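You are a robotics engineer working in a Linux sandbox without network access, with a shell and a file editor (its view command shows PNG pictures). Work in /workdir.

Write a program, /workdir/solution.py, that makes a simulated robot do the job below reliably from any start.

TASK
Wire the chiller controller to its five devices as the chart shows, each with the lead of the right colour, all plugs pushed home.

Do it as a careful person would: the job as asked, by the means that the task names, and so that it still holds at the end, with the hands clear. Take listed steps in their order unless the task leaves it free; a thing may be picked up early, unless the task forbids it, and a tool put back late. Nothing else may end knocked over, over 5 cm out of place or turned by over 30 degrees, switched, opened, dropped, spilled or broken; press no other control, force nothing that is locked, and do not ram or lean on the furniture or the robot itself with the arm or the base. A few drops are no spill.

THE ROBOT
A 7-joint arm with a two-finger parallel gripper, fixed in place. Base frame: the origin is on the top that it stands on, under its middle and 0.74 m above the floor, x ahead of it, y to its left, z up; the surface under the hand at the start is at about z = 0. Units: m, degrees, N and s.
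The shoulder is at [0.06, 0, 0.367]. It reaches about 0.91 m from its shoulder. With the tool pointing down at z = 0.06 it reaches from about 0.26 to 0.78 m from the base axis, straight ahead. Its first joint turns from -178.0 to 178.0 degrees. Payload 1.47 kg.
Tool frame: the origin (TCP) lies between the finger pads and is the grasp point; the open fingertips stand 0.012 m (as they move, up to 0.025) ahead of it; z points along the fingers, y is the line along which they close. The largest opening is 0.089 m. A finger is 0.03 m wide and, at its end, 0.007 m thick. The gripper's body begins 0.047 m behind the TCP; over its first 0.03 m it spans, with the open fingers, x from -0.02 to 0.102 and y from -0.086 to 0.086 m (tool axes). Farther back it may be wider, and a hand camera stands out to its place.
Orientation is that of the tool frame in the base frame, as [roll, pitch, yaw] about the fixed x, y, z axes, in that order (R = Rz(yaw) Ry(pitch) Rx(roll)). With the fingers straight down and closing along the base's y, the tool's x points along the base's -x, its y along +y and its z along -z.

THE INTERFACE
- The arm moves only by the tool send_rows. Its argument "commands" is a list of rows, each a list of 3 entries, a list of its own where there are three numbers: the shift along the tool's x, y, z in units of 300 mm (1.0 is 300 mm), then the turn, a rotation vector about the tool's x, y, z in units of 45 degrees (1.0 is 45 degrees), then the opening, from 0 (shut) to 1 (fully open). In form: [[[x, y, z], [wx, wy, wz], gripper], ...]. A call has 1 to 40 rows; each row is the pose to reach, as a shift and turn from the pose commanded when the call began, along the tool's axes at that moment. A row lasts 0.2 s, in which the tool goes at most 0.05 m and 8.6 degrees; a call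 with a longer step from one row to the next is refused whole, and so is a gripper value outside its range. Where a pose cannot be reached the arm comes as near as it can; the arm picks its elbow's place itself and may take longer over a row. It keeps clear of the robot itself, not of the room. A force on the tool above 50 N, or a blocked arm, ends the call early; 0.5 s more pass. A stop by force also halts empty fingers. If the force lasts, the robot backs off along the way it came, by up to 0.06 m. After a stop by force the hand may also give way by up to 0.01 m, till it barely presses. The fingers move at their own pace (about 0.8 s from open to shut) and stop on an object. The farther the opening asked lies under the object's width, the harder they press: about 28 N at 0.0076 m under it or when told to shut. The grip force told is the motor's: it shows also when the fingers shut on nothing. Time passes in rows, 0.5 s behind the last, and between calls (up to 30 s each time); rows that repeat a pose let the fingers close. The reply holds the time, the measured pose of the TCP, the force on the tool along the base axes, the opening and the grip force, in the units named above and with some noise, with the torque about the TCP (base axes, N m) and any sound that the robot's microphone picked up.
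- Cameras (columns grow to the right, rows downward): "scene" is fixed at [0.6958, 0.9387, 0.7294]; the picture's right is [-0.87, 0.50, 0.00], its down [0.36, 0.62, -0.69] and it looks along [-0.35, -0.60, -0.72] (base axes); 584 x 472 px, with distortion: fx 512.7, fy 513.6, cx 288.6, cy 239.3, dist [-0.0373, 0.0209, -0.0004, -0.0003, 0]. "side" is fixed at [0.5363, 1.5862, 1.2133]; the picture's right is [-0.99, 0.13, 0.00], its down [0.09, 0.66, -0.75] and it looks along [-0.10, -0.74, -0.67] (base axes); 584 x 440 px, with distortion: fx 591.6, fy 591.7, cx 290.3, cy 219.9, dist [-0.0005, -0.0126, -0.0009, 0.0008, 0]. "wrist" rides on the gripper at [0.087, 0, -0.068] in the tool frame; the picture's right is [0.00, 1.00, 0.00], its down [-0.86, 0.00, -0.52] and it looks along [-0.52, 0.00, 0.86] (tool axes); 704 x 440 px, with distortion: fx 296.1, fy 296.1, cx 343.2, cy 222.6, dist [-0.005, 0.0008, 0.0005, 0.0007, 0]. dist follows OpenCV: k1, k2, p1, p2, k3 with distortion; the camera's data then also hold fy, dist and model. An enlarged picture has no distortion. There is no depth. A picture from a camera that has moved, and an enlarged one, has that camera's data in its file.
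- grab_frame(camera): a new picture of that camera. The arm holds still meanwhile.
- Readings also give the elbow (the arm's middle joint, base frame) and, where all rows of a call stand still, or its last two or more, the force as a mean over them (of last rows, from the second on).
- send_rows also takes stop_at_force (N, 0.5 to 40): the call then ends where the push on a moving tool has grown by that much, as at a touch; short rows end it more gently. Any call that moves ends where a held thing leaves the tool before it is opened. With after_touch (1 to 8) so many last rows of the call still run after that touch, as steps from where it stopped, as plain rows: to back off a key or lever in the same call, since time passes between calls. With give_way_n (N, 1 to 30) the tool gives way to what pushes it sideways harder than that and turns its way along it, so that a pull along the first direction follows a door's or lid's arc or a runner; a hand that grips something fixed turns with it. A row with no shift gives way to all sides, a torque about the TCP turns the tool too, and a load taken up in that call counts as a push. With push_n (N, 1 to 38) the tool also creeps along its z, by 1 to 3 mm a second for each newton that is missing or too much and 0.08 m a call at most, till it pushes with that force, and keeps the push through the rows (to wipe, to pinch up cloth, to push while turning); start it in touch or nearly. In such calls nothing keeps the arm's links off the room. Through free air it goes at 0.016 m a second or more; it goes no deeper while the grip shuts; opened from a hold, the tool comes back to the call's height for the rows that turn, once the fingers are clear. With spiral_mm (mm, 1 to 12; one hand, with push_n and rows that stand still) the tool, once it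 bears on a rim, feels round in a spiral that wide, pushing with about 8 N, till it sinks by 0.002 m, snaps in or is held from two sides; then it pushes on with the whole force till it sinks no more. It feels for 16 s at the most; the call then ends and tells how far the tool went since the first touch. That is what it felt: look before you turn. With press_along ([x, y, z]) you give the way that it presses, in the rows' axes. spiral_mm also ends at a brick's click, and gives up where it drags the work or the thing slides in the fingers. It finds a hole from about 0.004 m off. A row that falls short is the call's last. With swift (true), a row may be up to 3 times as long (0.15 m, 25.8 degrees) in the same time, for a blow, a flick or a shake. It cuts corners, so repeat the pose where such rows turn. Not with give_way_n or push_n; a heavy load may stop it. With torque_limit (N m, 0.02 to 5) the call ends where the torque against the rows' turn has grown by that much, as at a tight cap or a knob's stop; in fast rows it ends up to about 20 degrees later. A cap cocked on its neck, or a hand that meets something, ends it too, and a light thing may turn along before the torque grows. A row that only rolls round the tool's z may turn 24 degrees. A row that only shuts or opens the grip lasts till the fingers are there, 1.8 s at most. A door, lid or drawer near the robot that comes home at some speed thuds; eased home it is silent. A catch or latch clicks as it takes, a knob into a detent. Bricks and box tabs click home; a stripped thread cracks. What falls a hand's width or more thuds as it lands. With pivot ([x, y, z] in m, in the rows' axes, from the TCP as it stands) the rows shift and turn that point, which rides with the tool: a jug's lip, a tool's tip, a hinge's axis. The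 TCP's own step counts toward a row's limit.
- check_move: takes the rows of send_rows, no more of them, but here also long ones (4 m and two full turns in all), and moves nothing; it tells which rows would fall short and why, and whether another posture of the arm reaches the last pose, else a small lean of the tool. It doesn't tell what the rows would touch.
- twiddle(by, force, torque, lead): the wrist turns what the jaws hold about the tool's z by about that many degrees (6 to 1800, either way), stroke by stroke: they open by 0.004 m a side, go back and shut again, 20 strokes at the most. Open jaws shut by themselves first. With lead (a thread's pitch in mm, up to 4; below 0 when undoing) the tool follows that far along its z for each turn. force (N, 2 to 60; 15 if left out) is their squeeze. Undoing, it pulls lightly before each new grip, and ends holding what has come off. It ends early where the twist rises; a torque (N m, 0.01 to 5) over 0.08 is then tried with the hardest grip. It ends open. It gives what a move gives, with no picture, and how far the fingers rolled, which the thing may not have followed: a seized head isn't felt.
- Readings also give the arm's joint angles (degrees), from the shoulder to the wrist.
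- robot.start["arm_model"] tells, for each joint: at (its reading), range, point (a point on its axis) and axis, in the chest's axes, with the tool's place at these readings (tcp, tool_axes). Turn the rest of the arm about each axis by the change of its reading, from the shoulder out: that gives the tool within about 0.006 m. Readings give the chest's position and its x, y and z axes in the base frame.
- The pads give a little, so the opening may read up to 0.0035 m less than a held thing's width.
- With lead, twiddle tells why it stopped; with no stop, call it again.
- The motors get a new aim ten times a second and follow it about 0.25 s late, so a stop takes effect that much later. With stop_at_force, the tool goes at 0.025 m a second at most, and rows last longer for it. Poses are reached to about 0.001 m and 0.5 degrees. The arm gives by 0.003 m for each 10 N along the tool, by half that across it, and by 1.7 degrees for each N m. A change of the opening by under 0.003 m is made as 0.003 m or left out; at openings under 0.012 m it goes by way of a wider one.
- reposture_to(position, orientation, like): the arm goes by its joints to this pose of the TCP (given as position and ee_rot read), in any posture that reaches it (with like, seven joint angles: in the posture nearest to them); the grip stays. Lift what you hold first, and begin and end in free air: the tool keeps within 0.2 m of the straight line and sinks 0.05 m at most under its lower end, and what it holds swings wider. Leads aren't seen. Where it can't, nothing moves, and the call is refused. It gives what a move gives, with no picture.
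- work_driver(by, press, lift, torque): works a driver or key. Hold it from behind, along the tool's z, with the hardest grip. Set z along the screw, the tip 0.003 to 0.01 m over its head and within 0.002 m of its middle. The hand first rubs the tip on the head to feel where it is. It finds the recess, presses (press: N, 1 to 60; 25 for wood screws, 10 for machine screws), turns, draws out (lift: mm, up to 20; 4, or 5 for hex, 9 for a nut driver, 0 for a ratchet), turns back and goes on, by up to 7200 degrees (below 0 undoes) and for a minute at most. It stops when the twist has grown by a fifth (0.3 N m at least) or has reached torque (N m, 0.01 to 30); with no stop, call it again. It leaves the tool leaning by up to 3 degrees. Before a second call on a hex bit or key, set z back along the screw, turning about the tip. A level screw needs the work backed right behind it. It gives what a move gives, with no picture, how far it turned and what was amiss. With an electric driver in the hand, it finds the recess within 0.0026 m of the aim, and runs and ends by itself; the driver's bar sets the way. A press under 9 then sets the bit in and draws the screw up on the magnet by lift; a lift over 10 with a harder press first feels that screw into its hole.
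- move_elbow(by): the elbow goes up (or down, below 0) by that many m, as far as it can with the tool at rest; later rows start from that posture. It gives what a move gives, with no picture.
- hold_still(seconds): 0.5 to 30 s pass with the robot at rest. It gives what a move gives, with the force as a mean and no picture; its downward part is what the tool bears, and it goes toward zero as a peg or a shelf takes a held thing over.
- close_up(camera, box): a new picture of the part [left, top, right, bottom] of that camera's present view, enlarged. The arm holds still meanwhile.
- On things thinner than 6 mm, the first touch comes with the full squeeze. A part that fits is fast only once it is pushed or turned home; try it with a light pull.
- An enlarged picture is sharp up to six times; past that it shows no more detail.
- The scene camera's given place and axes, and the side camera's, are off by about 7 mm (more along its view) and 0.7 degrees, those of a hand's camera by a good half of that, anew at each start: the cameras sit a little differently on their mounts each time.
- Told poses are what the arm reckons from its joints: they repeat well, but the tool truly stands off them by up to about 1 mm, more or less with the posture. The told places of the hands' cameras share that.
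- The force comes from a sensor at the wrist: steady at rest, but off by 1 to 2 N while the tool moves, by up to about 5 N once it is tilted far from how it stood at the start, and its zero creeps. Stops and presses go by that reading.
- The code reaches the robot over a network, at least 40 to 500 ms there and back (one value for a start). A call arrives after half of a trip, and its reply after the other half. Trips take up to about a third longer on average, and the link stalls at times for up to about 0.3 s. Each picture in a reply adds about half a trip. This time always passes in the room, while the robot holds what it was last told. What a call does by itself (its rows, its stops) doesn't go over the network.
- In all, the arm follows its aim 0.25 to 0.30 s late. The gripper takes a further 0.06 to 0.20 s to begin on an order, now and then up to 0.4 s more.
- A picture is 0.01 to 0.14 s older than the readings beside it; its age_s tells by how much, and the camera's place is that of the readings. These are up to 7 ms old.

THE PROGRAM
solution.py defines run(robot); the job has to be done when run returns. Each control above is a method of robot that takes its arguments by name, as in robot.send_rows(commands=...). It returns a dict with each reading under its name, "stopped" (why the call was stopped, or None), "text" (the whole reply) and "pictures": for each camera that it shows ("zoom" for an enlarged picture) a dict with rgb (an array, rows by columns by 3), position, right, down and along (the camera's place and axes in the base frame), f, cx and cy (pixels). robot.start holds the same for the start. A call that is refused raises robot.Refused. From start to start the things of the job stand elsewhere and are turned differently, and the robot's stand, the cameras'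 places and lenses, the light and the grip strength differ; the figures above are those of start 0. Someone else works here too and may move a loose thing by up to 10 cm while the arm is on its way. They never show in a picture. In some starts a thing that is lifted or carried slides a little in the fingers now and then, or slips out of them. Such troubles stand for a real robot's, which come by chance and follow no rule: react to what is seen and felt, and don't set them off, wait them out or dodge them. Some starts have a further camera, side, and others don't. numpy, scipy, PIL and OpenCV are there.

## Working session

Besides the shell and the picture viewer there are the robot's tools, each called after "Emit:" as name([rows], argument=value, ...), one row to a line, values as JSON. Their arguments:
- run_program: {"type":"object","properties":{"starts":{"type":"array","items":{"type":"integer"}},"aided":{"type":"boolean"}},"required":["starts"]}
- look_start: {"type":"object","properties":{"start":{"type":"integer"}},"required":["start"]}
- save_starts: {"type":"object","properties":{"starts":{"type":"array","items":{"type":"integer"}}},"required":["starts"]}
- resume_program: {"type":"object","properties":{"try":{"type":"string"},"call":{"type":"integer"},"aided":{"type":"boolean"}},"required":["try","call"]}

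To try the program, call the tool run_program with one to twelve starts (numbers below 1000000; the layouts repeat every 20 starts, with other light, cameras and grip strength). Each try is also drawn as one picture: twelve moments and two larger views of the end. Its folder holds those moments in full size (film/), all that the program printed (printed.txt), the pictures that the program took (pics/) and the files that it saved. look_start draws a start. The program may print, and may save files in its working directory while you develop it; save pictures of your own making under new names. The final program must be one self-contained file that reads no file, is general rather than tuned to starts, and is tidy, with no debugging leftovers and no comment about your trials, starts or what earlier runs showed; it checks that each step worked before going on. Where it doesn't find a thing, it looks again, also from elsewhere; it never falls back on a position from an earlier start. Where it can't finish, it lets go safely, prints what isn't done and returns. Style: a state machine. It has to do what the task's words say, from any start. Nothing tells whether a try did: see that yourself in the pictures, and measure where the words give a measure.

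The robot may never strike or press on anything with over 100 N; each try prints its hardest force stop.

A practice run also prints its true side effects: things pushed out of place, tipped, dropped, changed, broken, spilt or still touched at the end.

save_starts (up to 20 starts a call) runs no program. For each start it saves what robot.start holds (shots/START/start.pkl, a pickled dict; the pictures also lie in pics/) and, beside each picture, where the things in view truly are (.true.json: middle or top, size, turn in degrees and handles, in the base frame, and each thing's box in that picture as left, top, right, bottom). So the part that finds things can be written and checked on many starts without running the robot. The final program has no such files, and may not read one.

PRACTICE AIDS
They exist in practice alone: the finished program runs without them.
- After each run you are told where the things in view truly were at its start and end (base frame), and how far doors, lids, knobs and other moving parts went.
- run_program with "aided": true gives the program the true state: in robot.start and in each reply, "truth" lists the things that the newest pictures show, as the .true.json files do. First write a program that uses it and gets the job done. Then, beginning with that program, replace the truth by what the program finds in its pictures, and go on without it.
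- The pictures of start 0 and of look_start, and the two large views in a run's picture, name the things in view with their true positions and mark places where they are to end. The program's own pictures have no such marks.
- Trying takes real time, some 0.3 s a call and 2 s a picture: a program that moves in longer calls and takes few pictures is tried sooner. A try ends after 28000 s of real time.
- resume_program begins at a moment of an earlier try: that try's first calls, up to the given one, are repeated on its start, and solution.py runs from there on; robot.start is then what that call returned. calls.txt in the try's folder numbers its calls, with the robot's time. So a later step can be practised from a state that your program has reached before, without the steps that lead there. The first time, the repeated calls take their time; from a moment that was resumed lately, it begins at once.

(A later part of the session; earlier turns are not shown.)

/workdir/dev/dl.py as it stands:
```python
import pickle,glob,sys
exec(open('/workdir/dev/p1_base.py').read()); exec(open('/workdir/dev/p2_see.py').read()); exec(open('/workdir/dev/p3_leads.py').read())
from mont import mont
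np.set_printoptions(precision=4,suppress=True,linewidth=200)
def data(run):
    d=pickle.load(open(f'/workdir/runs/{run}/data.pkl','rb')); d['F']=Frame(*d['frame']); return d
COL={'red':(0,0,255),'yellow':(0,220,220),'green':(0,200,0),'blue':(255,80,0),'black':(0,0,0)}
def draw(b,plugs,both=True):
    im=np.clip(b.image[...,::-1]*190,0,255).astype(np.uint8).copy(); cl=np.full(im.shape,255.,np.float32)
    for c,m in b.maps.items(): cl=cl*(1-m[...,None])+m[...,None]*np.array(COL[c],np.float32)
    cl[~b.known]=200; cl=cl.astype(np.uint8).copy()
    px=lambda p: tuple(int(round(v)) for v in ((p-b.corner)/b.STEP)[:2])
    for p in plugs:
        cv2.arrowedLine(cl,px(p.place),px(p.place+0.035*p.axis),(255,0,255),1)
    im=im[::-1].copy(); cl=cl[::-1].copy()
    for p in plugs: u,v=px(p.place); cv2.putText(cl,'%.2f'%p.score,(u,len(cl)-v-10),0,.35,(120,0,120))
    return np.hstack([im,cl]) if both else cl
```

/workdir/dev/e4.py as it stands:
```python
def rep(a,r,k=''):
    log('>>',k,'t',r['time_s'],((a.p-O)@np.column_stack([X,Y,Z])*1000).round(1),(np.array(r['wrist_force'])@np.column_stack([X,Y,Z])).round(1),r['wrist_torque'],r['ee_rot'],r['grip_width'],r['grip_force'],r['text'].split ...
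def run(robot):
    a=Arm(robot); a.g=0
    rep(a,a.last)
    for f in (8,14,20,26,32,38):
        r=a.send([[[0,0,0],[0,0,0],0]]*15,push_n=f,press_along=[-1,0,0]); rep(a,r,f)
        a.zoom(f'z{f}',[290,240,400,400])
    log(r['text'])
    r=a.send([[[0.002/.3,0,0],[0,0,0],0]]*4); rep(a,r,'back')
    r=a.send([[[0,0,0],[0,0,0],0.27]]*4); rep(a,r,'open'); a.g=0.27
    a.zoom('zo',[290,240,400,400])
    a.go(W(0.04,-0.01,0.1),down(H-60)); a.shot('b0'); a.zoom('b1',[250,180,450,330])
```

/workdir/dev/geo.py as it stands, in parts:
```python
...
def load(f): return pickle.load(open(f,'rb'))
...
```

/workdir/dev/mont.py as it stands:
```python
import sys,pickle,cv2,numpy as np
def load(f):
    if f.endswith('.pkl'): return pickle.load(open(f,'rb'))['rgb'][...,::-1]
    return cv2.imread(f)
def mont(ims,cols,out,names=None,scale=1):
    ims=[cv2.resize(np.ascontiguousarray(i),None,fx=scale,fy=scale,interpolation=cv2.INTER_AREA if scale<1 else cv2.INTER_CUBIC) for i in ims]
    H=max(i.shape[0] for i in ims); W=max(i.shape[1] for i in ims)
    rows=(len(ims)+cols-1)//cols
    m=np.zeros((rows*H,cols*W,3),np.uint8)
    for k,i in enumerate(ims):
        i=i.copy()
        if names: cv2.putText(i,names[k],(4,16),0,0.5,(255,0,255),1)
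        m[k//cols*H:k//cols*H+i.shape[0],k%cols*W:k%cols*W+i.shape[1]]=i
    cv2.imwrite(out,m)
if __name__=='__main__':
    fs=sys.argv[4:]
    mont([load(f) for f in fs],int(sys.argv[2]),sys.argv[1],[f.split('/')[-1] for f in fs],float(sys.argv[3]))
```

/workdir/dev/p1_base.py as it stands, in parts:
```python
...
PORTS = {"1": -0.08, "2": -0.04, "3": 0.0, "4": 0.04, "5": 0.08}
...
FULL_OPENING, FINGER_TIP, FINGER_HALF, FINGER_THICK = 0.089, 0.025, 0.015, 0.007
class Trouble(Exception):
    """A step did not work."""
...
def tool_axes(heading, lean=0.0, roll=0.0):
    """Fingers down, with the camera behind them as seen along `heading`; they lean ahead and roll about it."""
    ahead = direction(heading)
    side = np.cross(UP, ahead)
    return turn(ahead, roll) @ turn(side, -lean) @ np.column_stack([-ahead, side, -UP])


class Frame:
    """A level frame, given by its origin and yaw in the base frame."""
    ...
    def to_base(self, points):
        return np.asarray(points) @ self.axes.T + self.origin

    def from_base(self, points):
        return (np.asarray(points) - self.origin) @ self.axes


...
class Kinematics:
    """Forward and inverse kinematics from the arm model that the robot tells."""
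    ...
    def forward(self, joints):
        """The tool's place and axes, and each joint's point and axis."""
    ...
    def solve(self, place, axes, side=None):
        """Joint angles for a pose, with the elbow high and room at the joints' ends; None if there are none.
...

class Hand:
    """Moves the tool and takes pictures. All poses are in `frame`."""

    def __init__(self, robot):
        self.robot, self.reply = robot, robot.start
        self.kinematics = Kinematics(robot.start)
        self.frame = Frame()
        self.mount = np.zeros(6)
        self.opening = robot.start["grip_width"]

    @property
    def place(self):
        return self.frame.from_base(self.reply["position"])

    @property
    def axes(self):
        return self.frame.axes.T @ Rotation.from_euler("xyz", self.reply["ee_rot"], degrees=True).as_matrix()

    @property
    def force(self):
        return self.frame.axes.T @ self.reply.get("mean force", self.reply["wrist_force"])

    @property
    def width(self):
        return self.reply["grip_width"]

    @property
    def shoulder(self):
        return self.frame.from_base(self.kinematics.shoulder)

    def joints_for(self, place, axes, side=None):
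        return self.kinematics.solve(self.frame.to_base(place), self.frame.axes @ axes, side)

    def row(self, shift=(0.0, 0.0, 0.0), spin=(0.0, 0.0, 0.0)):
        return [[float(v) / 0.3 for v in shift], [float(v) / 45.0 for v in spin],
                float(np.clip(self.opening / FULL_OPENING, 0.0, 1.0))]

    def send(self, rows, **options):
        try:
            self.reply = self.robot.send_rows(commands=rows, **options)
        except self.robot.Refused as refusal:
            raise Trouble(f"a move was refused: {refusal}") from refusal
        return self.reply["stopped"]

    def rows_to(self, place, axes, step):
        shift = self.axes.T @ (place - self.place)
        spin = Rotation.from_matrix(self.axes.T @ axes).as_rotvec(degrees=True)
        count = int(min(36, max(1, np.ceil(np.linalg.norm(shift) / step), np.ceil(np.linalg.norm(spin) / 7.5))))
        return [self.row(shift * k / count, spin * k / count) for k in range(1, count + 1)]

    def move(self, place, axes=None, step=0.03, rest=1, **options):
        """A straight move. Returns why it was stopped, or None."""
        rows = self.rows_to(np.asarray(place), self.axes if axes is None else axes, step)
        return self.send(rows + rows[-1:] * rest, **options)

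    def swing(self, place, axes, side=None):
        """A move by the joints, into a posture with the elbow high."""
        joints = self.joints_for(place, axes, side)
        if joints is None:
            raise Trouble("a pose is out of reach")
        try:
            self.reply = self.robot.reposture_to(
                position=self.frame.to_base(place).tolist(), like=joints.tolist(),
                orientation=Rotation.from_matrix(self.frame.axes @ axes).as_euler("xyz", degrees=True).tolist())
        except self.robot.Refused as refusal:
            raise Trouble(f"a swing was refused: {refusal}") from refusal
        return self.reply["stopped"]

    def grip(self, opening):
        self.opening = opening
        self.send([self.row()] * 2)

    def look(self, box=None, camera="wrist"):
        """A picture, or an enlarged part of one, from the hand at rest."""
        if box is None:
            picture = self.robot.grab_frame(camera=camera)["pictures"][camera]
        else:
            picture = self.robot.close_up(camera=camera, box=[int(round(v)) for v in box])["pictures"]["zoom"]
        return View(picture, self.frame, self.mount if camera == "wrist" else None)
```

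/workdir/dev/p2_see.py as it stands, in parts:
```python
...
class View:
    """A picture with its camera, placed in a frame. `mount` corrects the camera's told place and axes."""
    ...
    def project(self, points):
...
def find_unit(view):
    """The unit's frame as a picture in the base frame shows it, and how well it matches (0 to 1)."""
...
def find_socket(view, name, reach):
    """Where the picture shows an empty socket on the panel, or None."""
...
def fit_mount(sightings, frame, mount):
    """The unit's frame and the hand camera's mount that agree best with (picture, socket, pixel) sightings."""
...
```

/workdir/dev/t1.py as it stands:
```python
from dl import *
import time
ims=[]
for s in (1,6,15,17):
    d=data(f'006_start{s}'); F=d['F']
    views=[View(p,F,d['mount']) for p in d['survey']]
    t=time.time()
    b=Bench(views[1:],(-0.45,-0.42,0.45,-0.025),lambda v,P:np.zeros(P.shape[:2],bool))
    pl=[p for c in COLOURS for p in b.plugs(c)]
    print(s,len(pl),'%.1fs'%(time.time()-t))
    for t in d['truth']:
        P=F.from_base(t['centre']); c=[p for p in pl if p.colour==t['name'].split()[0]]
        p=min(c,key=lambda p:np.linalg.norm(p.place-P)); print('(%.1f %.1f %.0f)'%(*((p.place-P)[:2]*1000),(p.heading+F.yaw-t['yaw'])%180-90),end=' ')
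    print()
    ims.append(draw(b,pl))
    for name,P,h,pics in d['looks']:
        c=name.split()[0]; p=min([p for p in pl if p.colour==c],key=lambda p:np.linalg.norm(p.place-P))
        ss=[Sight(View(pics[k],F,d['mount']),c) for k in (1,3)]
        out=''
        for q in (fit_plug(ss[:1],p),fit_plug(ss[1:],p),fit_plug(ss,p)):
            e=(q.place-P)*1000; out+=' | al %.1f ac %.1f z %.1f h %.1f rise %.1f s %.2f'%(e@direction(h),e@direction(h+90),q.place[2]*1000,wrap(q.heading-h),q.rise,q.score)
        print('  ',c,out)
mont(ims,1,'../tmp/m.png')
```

View /workdir/start0/pics/000_scene.png

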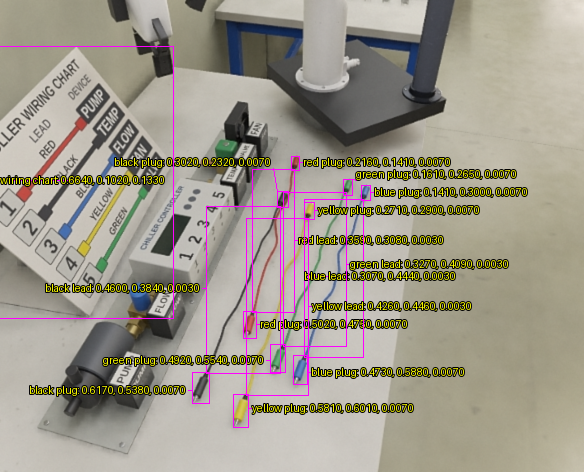

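```bash
cd /workdir/dev; python t1.py | grep -v '^  '; ls ../runs/006_start1 ../runs/006_start1/pics | head -80
```

```text
1 17 0.5s
(-1.0 0.5 0) (4.4 2.0 -0) (-1.8 0.8 -1) (3.4 3.1 1) (-2.6 0.4 2) (3.0 2.2 1) (-1.6 -0.3 -2) (1.7 1.5 0) (-5.2 0.4 -1) (2.6 -0.7 8) 
6 13 0.4s
(-1.3 0.6 -1) (5.9 1.4 0) (-1.1 0.2 1) (6.2 0.5 -1) (-2.7 0.4 1) (4.0 2.7 1) (-5.2 1.4 -0) (2.7 1.1 -5) (-1.0 0.5 -0) (4.1 0.9 -1) 
15 11 0.4s
(-2.4 1.7 -1) (3.7 -1.3 -2) (-6.6 2.0 -1) (1.7 -0.4 -4) (-4.8 2.2 -1) (2.7 0.4 -1) (-2.4 -0.1 3) (4.5 -1.9 -1) (-3.6 -0.0 -2) (2.7 -0.6 -1) 
17 13 0.4s
(-0.3 -0.1 0) (4.9 0.6 89) (-4.4 -1.3 0) (3.4 0.1 -3) (-6.4 1.5 -4) (5.0 2.5 2) (-3.7 0.3 1) (2.0 0.9 -3) (-3.0 0.2 1) (3.7 1.2 0) 
../runs/006_start1:
calls.txt
data.pkl
film
film.png
log.txt
pics
printed.txt
solution.py

../runs/006_start1/pics:
000_scene.json
000_scene.png
000_side.json
000_side.png
000_wrist.json
000_wrist.png
004_wrist.json
004_wrist.png
006_zoom.json
006_zoom.png
009_zoom.json
009_zoom.png
011_zoom.json
011_zoom.png
014_zoom.json
014_zoom.png
016_zoom.json
016_zoom.png
018_zoom.json
018_zoom.png
022_wrist.json
022_wrist.png
023_zoom.json
023_zoom.png
024_zoom.json
024_zoom.png
027_wrist.json
027_wrist.png
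028_zoom.json
028_zoom.png
030_wrist.json
030_wrist.png
031_zoom.json
031_zoom.png
035_wrist.json
035_wrist.png
036_zoom.json
036_zoom.png
038_wrist.json
038_wrist.png
039_zoom.json
039_zoom.png
```

View /workdir/tmp/m.png

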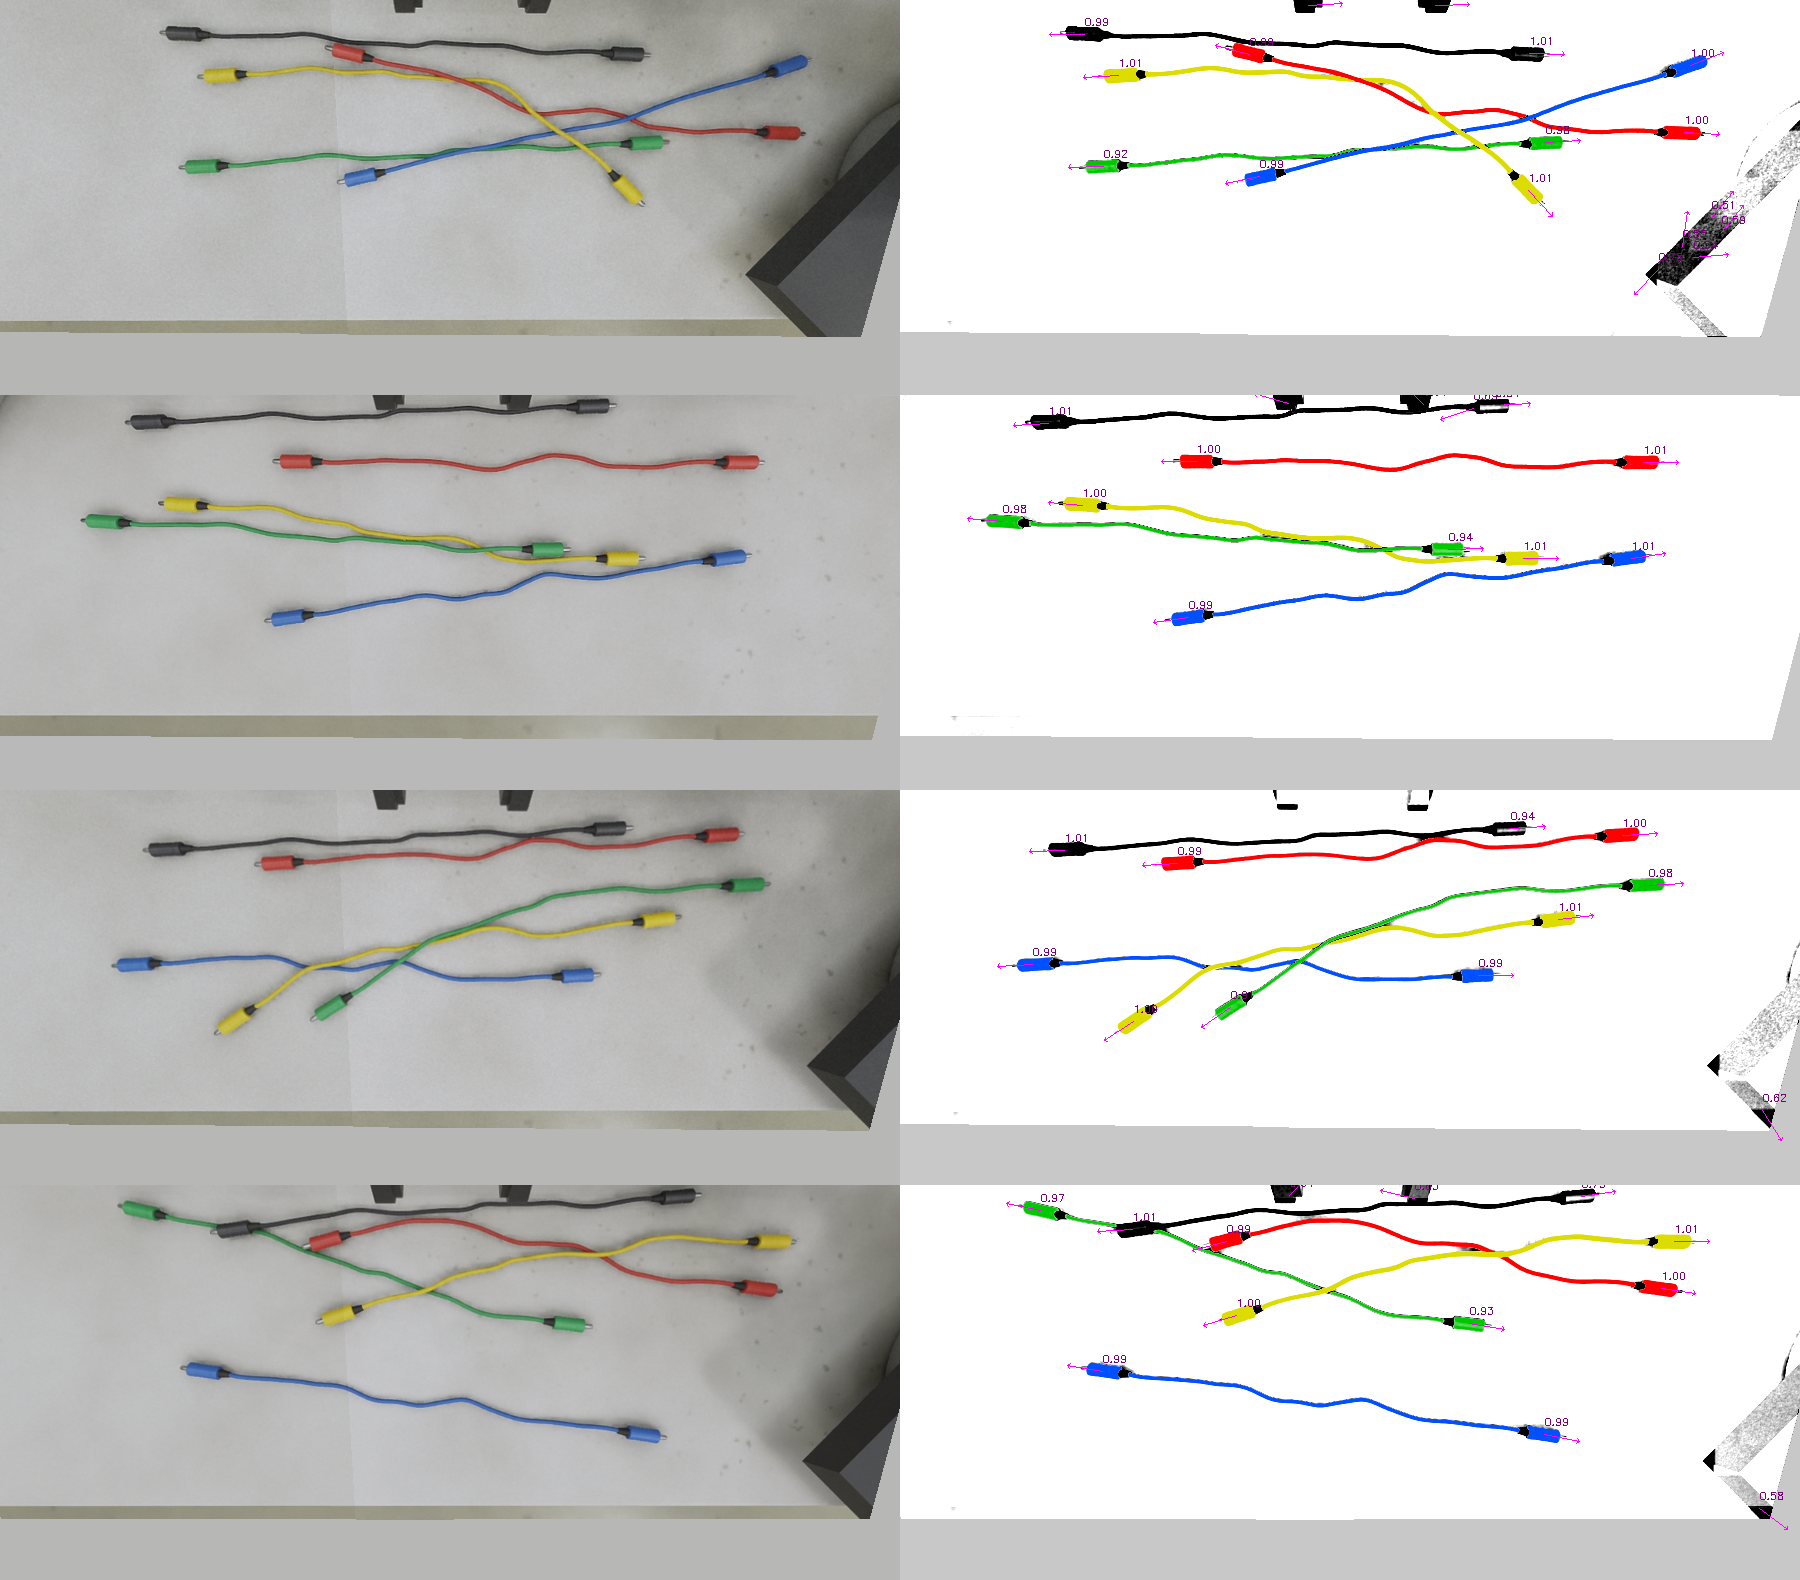

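```bash
cd /workdir/dev; cat > e7.py <<'EOF'


PORT_VIEWS = ((0.0, -0.06, 0.13, 90, 10, 0), (0.0, -0.055, 0.11, 120, 10, 0), (0.0, -0.055, 0.11, 60, 10, 0),
              (0.0, -0.045, 0.11, 90, 0, 22), (0.0, -0.045, 0.11, 90, 0, -22), (0.0, -0.05, 0.08, 90, 0, 0))
def run(robot):
    hand = Hand(robot)
    frame, match = find_unit(View(robot.start['pictures']['scene'], Frame()))
    hand.frame = frame
    hand.move(np.r_[hand.place[:2], 0.38])
    hand.swing(np.array([0, -0.13, 0.33]), tool_axes(90, -18))
    v = hand.look()
    frame, match = find_unit(View(v.picture, Frame()))
    hand.frame = frame
    sightings = []
    for x, y, z, heading, lean, roll in PORT_VIEWS:
        hand.swing(np.array([x, y, z]), tool_axes(heading, lean, roll))
        view = hand.look((120, 100, 570, 382))
        for name in PORTS:
            found = find_socket(view, name, 0.016 if len(sightings) < 10 else 0.006)
            if found is not None: sightings.append((view.picture, name, view.project(found)))
        if sightings:
            hand.frame, hand.mount, miss = fit_mount(sightings, hand.frame, hand.mount)
    hand.grip(0.024)
    hand.move([0, -0.06, 0.14])
    out = []
    for heading, ds in ((0, (0.018, 0.024, 0.03, 0.036, 0.042, 0.048, 0.054, 0.06, 0.066)), (90, (0.014, 0.017, 0.02, 0.025, 0.03))):
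        hand.swing(np.array([0, -0.05, 0.13]), tool_axes(heading))
        for d in ds:
            hand.move([0, -d, 0.115], tool_axes(heading), rest=2)
            s = hand.move([0, -d, 0.033], tool_axes(heading), step=0.004, stop_at_force=3)
            out.append((heading, d, round(0.074 - hand.place[2], 4), bool(s), hand.force.round(1).tolist()))
            hand.move([0, -d, 0.115], tool_axes(heading))
    for o in out: print(o)
    hand.swing(np.array([0, -0.15, 0.15]), tool_axes(0))
    for cam in ('scene', 'side'):
        if cam in robot.start['pictures']:
            v = View(robot.start['pictures'][cam], hand.frame); c = v.project(hand.place + [0, 0, 0.05])
            hand.look(np.r_[c - (70, 70), c + (70, 70)], cam)
    hand.swing(np.array([0, -0.10, 0.36]), tool_axes(90, -18))
    hand.look()
EOF
cat p1_base.py p2_see.py p3_leads.py e7.py wrap.py > ../solution.py
```

```text
(no output)
```

Emit:
run_program(starts=[0])

```text
start 0: the program ran to its end; ended at 127 s after 66 calls; force stops 0; side effects: none; picture: runs/008_start0/film.png
truly, at the start (base frame, m): red lead middle [0.359, 0.308, 0.003]; red plug middle [0.502, 0.475, 0.007], turned -40.0 degrees; red plug middle [0.216, 0.141, 0.007], turned -40.0 degrees; blue lead middle [0.307, 0.444, 0.003]; blue plug middle [0.473, 0.588, 0.007], turned 130.0 degrees; blue plug middle [0.141, 0.3, 0.007], turned -49.0 degrees; black lead middle [0.46, 0.384, 0.003]; black plug middle [0.617, 0.538, 0.007], turned -46.0 degrees; black plug middle [0.302, 0.232, 0.007], turned 133.0 degrees; green lead middle [0.327, 0.409, 0.003]; green plug middle [0.492, 0.554, 0.007], turned -49.0 degrees; green plug middle [0.161, 0.265, 0.007], turned 131.0 degrees; yellow lead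 middle [0.426, 0.446, 0.003]; yellow plug middle [0.581, 0.601, 0.007], turned 135.0 degrees; yellow plug middle [0.271, 0.29, 0.007], turned -45.0 degrees; wiring chart middle [0.664, 0.102, 0.133], turned -130.0 degrees
truly, at the end (base frame, m): red lead middle [0.359, 0.308, 0.003]; red plug middle [0.502, 0.475, 0.007], turned -40.0 degrees; red plug middle [0.216, 0.141, 0.007], turned -40.0 degrees; blue lead middle [0.307, 0.444, 0.003]; blue plug middle [0.473, 0.588, 0.007], turned 130.0 degrees; blue plug middle [0.141, 0.3, 0.007], turned -49.0 degrees; black lead middle [0.46, 0.384, 0.003]; black plug middle [0.617, 0.538, 0.007], turned -46.0 degrees; black plug middle [0.302, 0.232, 0.007], turned 133.0 degrees; green lead middle [0.327, 0.409, 0.003]; green plug middle [0.492, 0.554, 0.007], turned -49.0 degrees; green plug middle [0.161, 0.265, 0.007], turned 131.0 degrees; yellow lead middle [0.426, 0.446, 0.003]; yellow plug middle [0.581, 0.601, 0.007], turned 135.0 degrees; yellow plug middle [0.271, 0.29, 0.007], turned -45.0 degrees
(0, 0.018, np.float64(-0.0256), True, [0.3, -0.4, 0.3])
(0, 0.024, np.float64(-0.0178), True, [0.4, -0.6, 1.6])
(0, 0.03, np.float64(0.0185), True, [-0.2, -1.5, 0.4])
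(0, 0.036, np.float64(0.0246), True, [0.7, -2.0, 0.2])
(0, 0.042, np.float64(0.03), True, [0.4, -0.6, 0.0])
(0, 0.048, np.float64(0.0334), True, [0.3, -0.7, -0.3])
(0, 0.054, np.float64(0.0363), True, [-0.0, -0.3, 0.4])
(0, 0.06, np.float64(0.039), True, [0.4, -0.7, 0.1])
(0, 0.066, np.float64(0.041), False, [-0.1, -0.4, -0.3])
(90, 0.014, np.float64(-0.0256), True, [-0.1, -0.1, -0.3])
(90, 0.017, np.float64(0.0414), False, [0.2, -0.5, -0.6])
(90, 0.02, np.float64(0.0407), False, [-0.2, -0.4, -0.2])
(90, 0.025, np.float64(0.0412), False, [-0.2, -0.2, -0.1])
(90, 0.03, np.float64(0.0414), False, [-0.0, -0.7, -0.6])
```

```bash
cd /workdir; ls runs/008_start0/pics | tail -8; cd dev; python mont.py ../tmp/m.png 3 0.8 $(ls ../runs/008_start0/pics/*.png | tail -3)
```

```text
018_zoom.json
018_zoom.png
080_zoom.json
080_zoom.png
081_zoom.json
081_zoom.png
084_wrist.json
084_wrist.png
```

View /workdir/tmp/m.png

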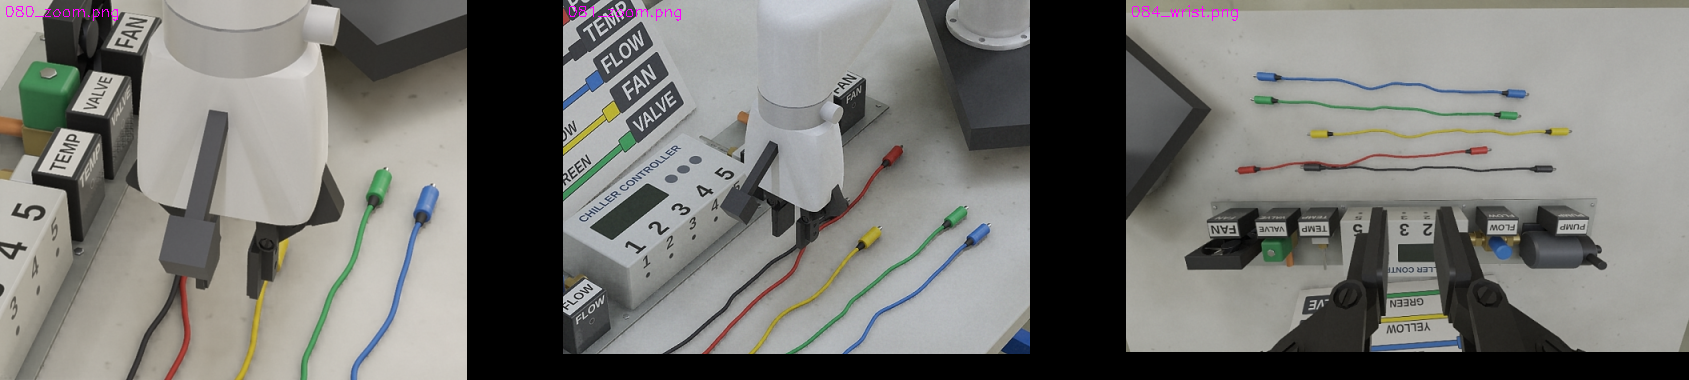

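```bash
cd /workdir; grep -E '^  #(2|3|19|2[0-9]|4[5-9]|50|6[0-9]|7[0-9]) ' runs/008_start0/log.txt | cut -c1-150 | sed -e 's/F\[[^]]*\]//' | head -42; python - <<'EOF'
import pickle
s=pickle.load(open('/workdir/shots/0/start.pkl','rb'))
print(s['arm_model']['range'])
for k in (0,1,6,13): 
    s=pickle.load(open(f'/workdir/shots/{k}/start.pkl','rb')); print(s['joint angles'], s['chest position'], s['position'])
EOF
```

```text
  #2 repo 0  t5.1 p[   0.1 -130.5  328.9]  w88.8/0.1 J[  40    7    2  109   19   66 -102] 
  #3 grab_frame {'camera': 'wrist'} 
  #19 send 4  t25.2 p[  0.3 -18.1 114.3]  w24.0/0.0 J[ 37  27   0 119   0  33  -8] 
  #20 send 22 {'stop_at_force': 3} t26.9 p[ -0.1 -18.4  99.6]  w24.0/0.1 J[ 37  29   0 119   0  32  -8] ["stopped in row 6: the force
  #21 send 2  t27.9 p[ -0.1 -18.1 115. ]  w24.0/0.0 J[ 37  27   0 119   0  33  -8] 
  #22 send 3  t29.1 p[  0.2 -23.6 114.8]  w24.0/0.1 J[ 37  27   0 119   0  34  -7] 
  #23 send 22 {'stop_at_force': 3} t31.3 p[ -0.2 -24.3  91.8]  w24.0/0.1 J[ 38  31   0 118  -1  31  -7] ["stopped in row 8: the force
  #24 send 2  t32.3 p[  0.6 -23.  114.7]  w24.0/0.2 J[ 37  27   1 119   0  33  -7] 
  #25 send 3  t33.5 p[ -0.2 -30.6 115.4]  w24.0/0.0 J[ 37  27   1 119   0  34  -7] 
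  #26 send 22 {'stop_at_force': 3} t37.6 p[ -0.8 -30.7  55.5]  w24.0/0.0 J[ 38  36   1 118  -1  26  -6] ["stopped in row 17: the forc
  #27 send 3  t38.8 p[  1.1 -29.6 114.7]  w24.0/0.1 J[ 37  27   1 120  -1  33  -6] 
  #28 send 3  t40.0 p[ -1.  -35.6 115.5]  w24.0/0.0 J[ 38  27   1 119  -1  34  -5] 
  #29 send 22 {'stop_at_force': 3} t44.4 p[ -0.3 -36.5  49.4]  w23.6/0.0 J[ 38  36   1 118  -2  26  -5] ["stopped in row 19: the forc
  #45 send 4  t83.6 p[  0.6 -65.4 114.7]  w24.0/0.1 J[ 37  27   6 120  -4  33   0] 
  #46 repo 0  t86.2 p[ -0.5 -50.3 129.9]  w24.0/0.0 J[ 38  25   3 120  -2  35 -93] 
  #47 send 4  t87.7 p[  0.4 -14.3 114.7]  w24.0/0.0 J[ 35  28   2 119  -2  34 -97] 
  #48 send 22 {'stop_at_force': 3} t89.4 p[  0.  -13.8  99.6]  w24.0/0.1 J[ 34  30   2 118  -2  32 -96] ["stopped in row 6: the force
  #49 send 2  t90.4 p[  0.9 -13.5 115.2]  w24.0/0.1 J[ 33  27   3 119  -2  34 -98] 
  #50 send 3  t91.6 p[ -0. -17. 115.]  w24.0/0.0 J[ 34  27   3 119  -2  33 -96] 
  #60 send 22 {'stop_at_force': 3} t119.5 p[  0.5 -30.2  32.6]  w24.0/0.2 J[ 36  39   3 117  -4  24 -94] 
  #61 send 4  t120.9 p[  0.2 -30.3 115.2]  w24.0/0.0 J[ 34  27   4 119  -4  34 -94] 
  #62 repo 0  t123.7 p[  -0.6 -149.8  150.3]  w24.0/0.1 J[ 53  23  -2 119   1  38   6] 
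  #63 close_up {'camera': 'scene', 'box': [224, 117, 364, 257]} 
  #64 close_up {'camera': 'side', 'box': [223, 135, 363, 275]} 
  #65 repo 0  t126.8 p[ -0.3 -99.9 359.9]  w24.0/0.1 J[  34    7    4  104   18   72 -103] 
  #66 grab_frame {'camera': 'wrist'} 
[[-175.0, 175.0], [-116.0, 118.0], [-175.0, 175.0], [-3.0, 181.0], [-175.0, 175.0], [-95.0, 178.0], [-175.0, 175.0]]
[85.1, -32.6, -71.6, 133.6, -35.1, 62.8, -145.6] [0.0001, -0.0001, 0.367] [0.4603, 0.0475, 0.2759]
[51.6, -29.1, 6.1, 136.8, 3.1, 72.2, -124.1] [0.0002, 0.0001, 0.367] [0.2304, 0.2827, 0.3703]
[-98.3, 7.0, -3.7, 106.0, 0.5, 67.0, 77.8] [-0.0001, -0.0001, 0.3671] [-0.0444, -0.4986, 0.3424]
[-69.4, 7.0, -2.6, 113.5, 0.4, 59.5, 108.0] [0.0001, -0.0, 0.3671] [0.2157, -0.4738, 0.2981]
```

```bash
cd /workdir/dev; python - <<'EOF'
s=open('p1_base.py').read()
old=s[s.index("class Hand:"):]
new='''class Hand:
    """Moves the tool and takes pictures. All poses are in `frame`."""

    def __init__(self, robot):
        self.robot, self.reply = robot, robot.start
        self.kinematics = Kinematics(robot.start)
        self.frame = Frame()
        self.mount = np.zeros(6)
        self.opening = robot.start["grip_width"]
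        self.aim = None

    @property
    def place(self):
        return self.frame.from_base(self.reply["position"])

    @property
    def axes(self):
        return self.frame.axes.T @ Rotation.from_euler("xyz", self.reply["ee_rot"], degrees=True).as_matrix()

    @property
    def force(self):
        return self.frame.axes.T @ self.reply.get("mean force", self.reply["wrist_force"])

    @property
    def width(self):
        return self.reply["grip_width"]

    @property
    def joints(self):
        return np.array(self.reply["joint angles"])

    @property
    def shoulder(self):
        return self.frame.from_base(self.kinematics.shoulder)

    def joints_for(self, place, axes, side=None):
        return self.kinematics.solve(self.frame.to_base(place), self.frame.axes @ axes, side)

    def pose_at(self, joints):
        place, axes, _, _ = self.kinematics.forward(joints)
        return self.frame.from_base(place), self.frame.axes.T @ axes

    def call(self, control, aim=None, **arguments):
        """Runs a control and notes the pose that it left commanded. Returns why it was stopped, or None."""
        try:
            self.reply = getattr(self.robot, control)(**arguments)
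        except self.robot.Refused as refusal:
            raise Trouble(f"{control} was refused: {refusal}") from refusal
        arrived = aim is not None and not self.reply["stopped"] and np.linalg.norm(aim[0] - self.place) < 0.002
        self.aim = (self.frame.to_base(aim[0]), self.frame.axes @ aim[1]) if arrived else None
        return self.reply["stopped"]

    def commanded(self):
        if self.aim is None:
            return self.place, self.axes
        return self.frame.from_base(self.aim[0]), self.frame.axes.T @ self.aim[1]

    def row(self, shift=(0.0, 0.0, 0.0), spin=(0.0, 0.0, 0.0)):
        return [[float(v) / 0.3 for v in shift], [float(v) / 45.0 for v in spin],
                float(np.clip(self.opening / FULL_OPENING, 0.0, 1.0))]

    def move(self, place, axes=None, step=0.03, rest=1, **options):
        """A straight move. Returns why it was stopped, or None."""
        start, start_axes = self.commanded()
        axes = start_axes if axes is None else axes
        shift = start_axes.T @ (place - start)
        spin = Rotation.from_matrix(start_axes.T @ axes).as_rotvec(degrees=True)
        count = int(min(36, max(1, np.ceil(np.linalg.norm(shift) / step), np.ceil(np.linalg.norm(spin) / 7.5))))
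        rows = [self.row(shift * k / count, spin * k / count) for k in range(1, count + 1)]
        return self.call("send_rows", (np.asarray(place), axes), commands=rows + rows[-1:] * rest, **options)

    def swing(self, place, axes, side=None):
        """A move by the joints, into a posture with the elbow high. Returns why it was stopped, or None."""
        joints = self.joints_for(place, axes, side)
        if joints is None:
            raise Trouble("a pose is out of reach")
        angles = Rotation.from_matrix(self.frame.axes @ axes).as_euler("xyz", degrees=True)
        return self.call("reposture_to", (np.asarray(place), axes), position=self.frame.to_base(place).tolist(),
                         orientation=angles.tolist(), like=joints.tolist())

    def grip(self, opening):
        self.opening = opening
        self.call("send_rows", self.commanded(), commands=[self.row()] * 2)

    def press(self, way, force, rows):
        """Creeps along `way` until the tool pushes with `force`."""
        self.call("send_rows", commands=[self.row()] * rows, push_n=force, press_along=(self.axes.T @ way).tolist())

    def look(self, box=None, camera="wrist"):
        """A picture, or an enlarged part of one, from the hand at rest."""
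        if box is None:
            picture = self.robot.grab_frame(camera=camera)["pictures"][camera]
        else:
            picture = self.robot.close_up(camera=camera, box=[int(round(v)) for v in box])["pictures"]["zoom"]
        return View(picture, self.frame, self.mount if camera == "wrist" else None)

    def look_at(self, point, radius):
        """An enlarged picture from the hand camera that shows all within `radius` of a point."""
        start = self.robot.start
        was = Rotation.from_euler("xyz", start["ee_rot"], degrees=True).as_matrix()
        view = View(start["pictures"]["wrist"], Frame(), self.mount)
        point = was @ self.axes.T @ (point - self.place) + start["position"]
        half = view.size / view.size[1] * radius * view.focal[0] / ((point - view.place) @ view.axes[:, 2])
        half = np.minimum(half, view.size / 2)
        middle = np.clip(view.project(point), half, view.size - half)
        return self.look(np.r_[middle - half, middle + half])
'''
open('p1_base.py','w').write(s.replace(old,new))
EOF
grep -n "push_n" ../runs/00[45]_start0/calls.txt | cut -c1-200 | head; grep -n "push_n" e3.py e4.py | head
```

```text
e4.py:7:        r=a.send([[[0,0,0],[0,0,0],0]]*15,push_n=f,press_along=[-1,0,0]); rep(a,r,f)
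```

```bash
cd /workdir; cat dev/e3.py | head -60; ls runs/004_start0; head -c 3000 runs/004_start0/printed.txt | tail -c 1800
```

```text
def run(robot):
    a=Arm(robot)
    P=np.array([0.271,0.29,0]); h=-135; ax=np.array([np.cos(np.radians(h)),np.sin(np.radians(h)),0])
    G=P-0.004*ax
    a.go(a.p+[0,0,0.08],g=0.3)
    a.rep(G+[0,0,0.12],down(h))
    a.shot('a0')
    a.go(G+[0,0,0.05],down(h),hold=2); a.shot('a1')
    r=a.go(G+[0,0,0.015],down(h),step=0.004,stop_at_force=4); log(r['text'])
    a.go(a.p+[0,0,0.002],down(h),hold=2); a.shot('a2'); zoom_at(a,'a2s',P,0.07)
    a.go(a.p,g=0.0,hold=3); a.shot('a3'); a.zoom('a3z',[250,250,440,440]); zoom_at(a,'a3s',P,0.07)
    zg=a.p[2]
    a.go(a.p+[0,0,0.1],hold=2); a.shot('a4'); a.zoom('a4z',[250,250,440,440]); a.shot('a4s','scene')
    a.go(W(0.04,-0.06,0.13),down(H),step=0.02,hold=2); a.shot('a5s','scene')
    zi=0.04-0.007+zg
    a.go(W(0.04,-0.04,zi),down(H),step=0.02,hold=3); a.shot('a6'); a.zoom('a6z',[250,250,440,440]); zoom_at(a,'a6s',W(0.04,-0.02,.04),0.07)
    a.go(W(0.04,-0.032,zi),down(H),step=0.02,hold=3); a.zoom('a7z',[250,250,440,440])
    for k in range(16):
        r=a.send([[[-0.001/0.3,0,0],[0,0,0],0]]*4); log(k,(a.p-O)@Y,np.array(r['wrist_force'])@np.column_stack([X,Y,Z]),r['wrist_torque'],[l for l in r['text'].split('\n') if 'sound' in l or 'mean' in l])
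        if k%4==3: a.zoom(f'a8z{k}',[250,250,440,440])
        if np.linalg.norm(r['wrist_force'])>35: break
    zoom_at(a,'a9s',W(0.04,-0.02,.04),0.07)
    a.go(a.p,g=0.27,hold=3); a.zoom('a9z',[250,250,440,440])
    a.go(a.p+[0,0,0.08]); a.shot('b0'); a.shot('b0s','scene'); zoom_at(a,'b0z',W(0.04,-0.02,.04),0.07)
a0.pkl
a1.pkl
a2.pkl
a2s.pkl
a3.pkl
a3s.pkl
a3z.pkl
a4.pkl
a4s.pkl
a4z.pkl
a5s.pkl
a6.pkl
a6s.pkl
a6z.pkl
a7z.pkl
a8z11.pkl
a8z15.pkl
a8z3.pkl
a8z7.pkl
a9s.pkl
a9z.pkl
b0.pkl
b0s.pkl
b0z.pkl
calls.txt
film
film.png
log.txt
pics
printed.txt
solution.py
```

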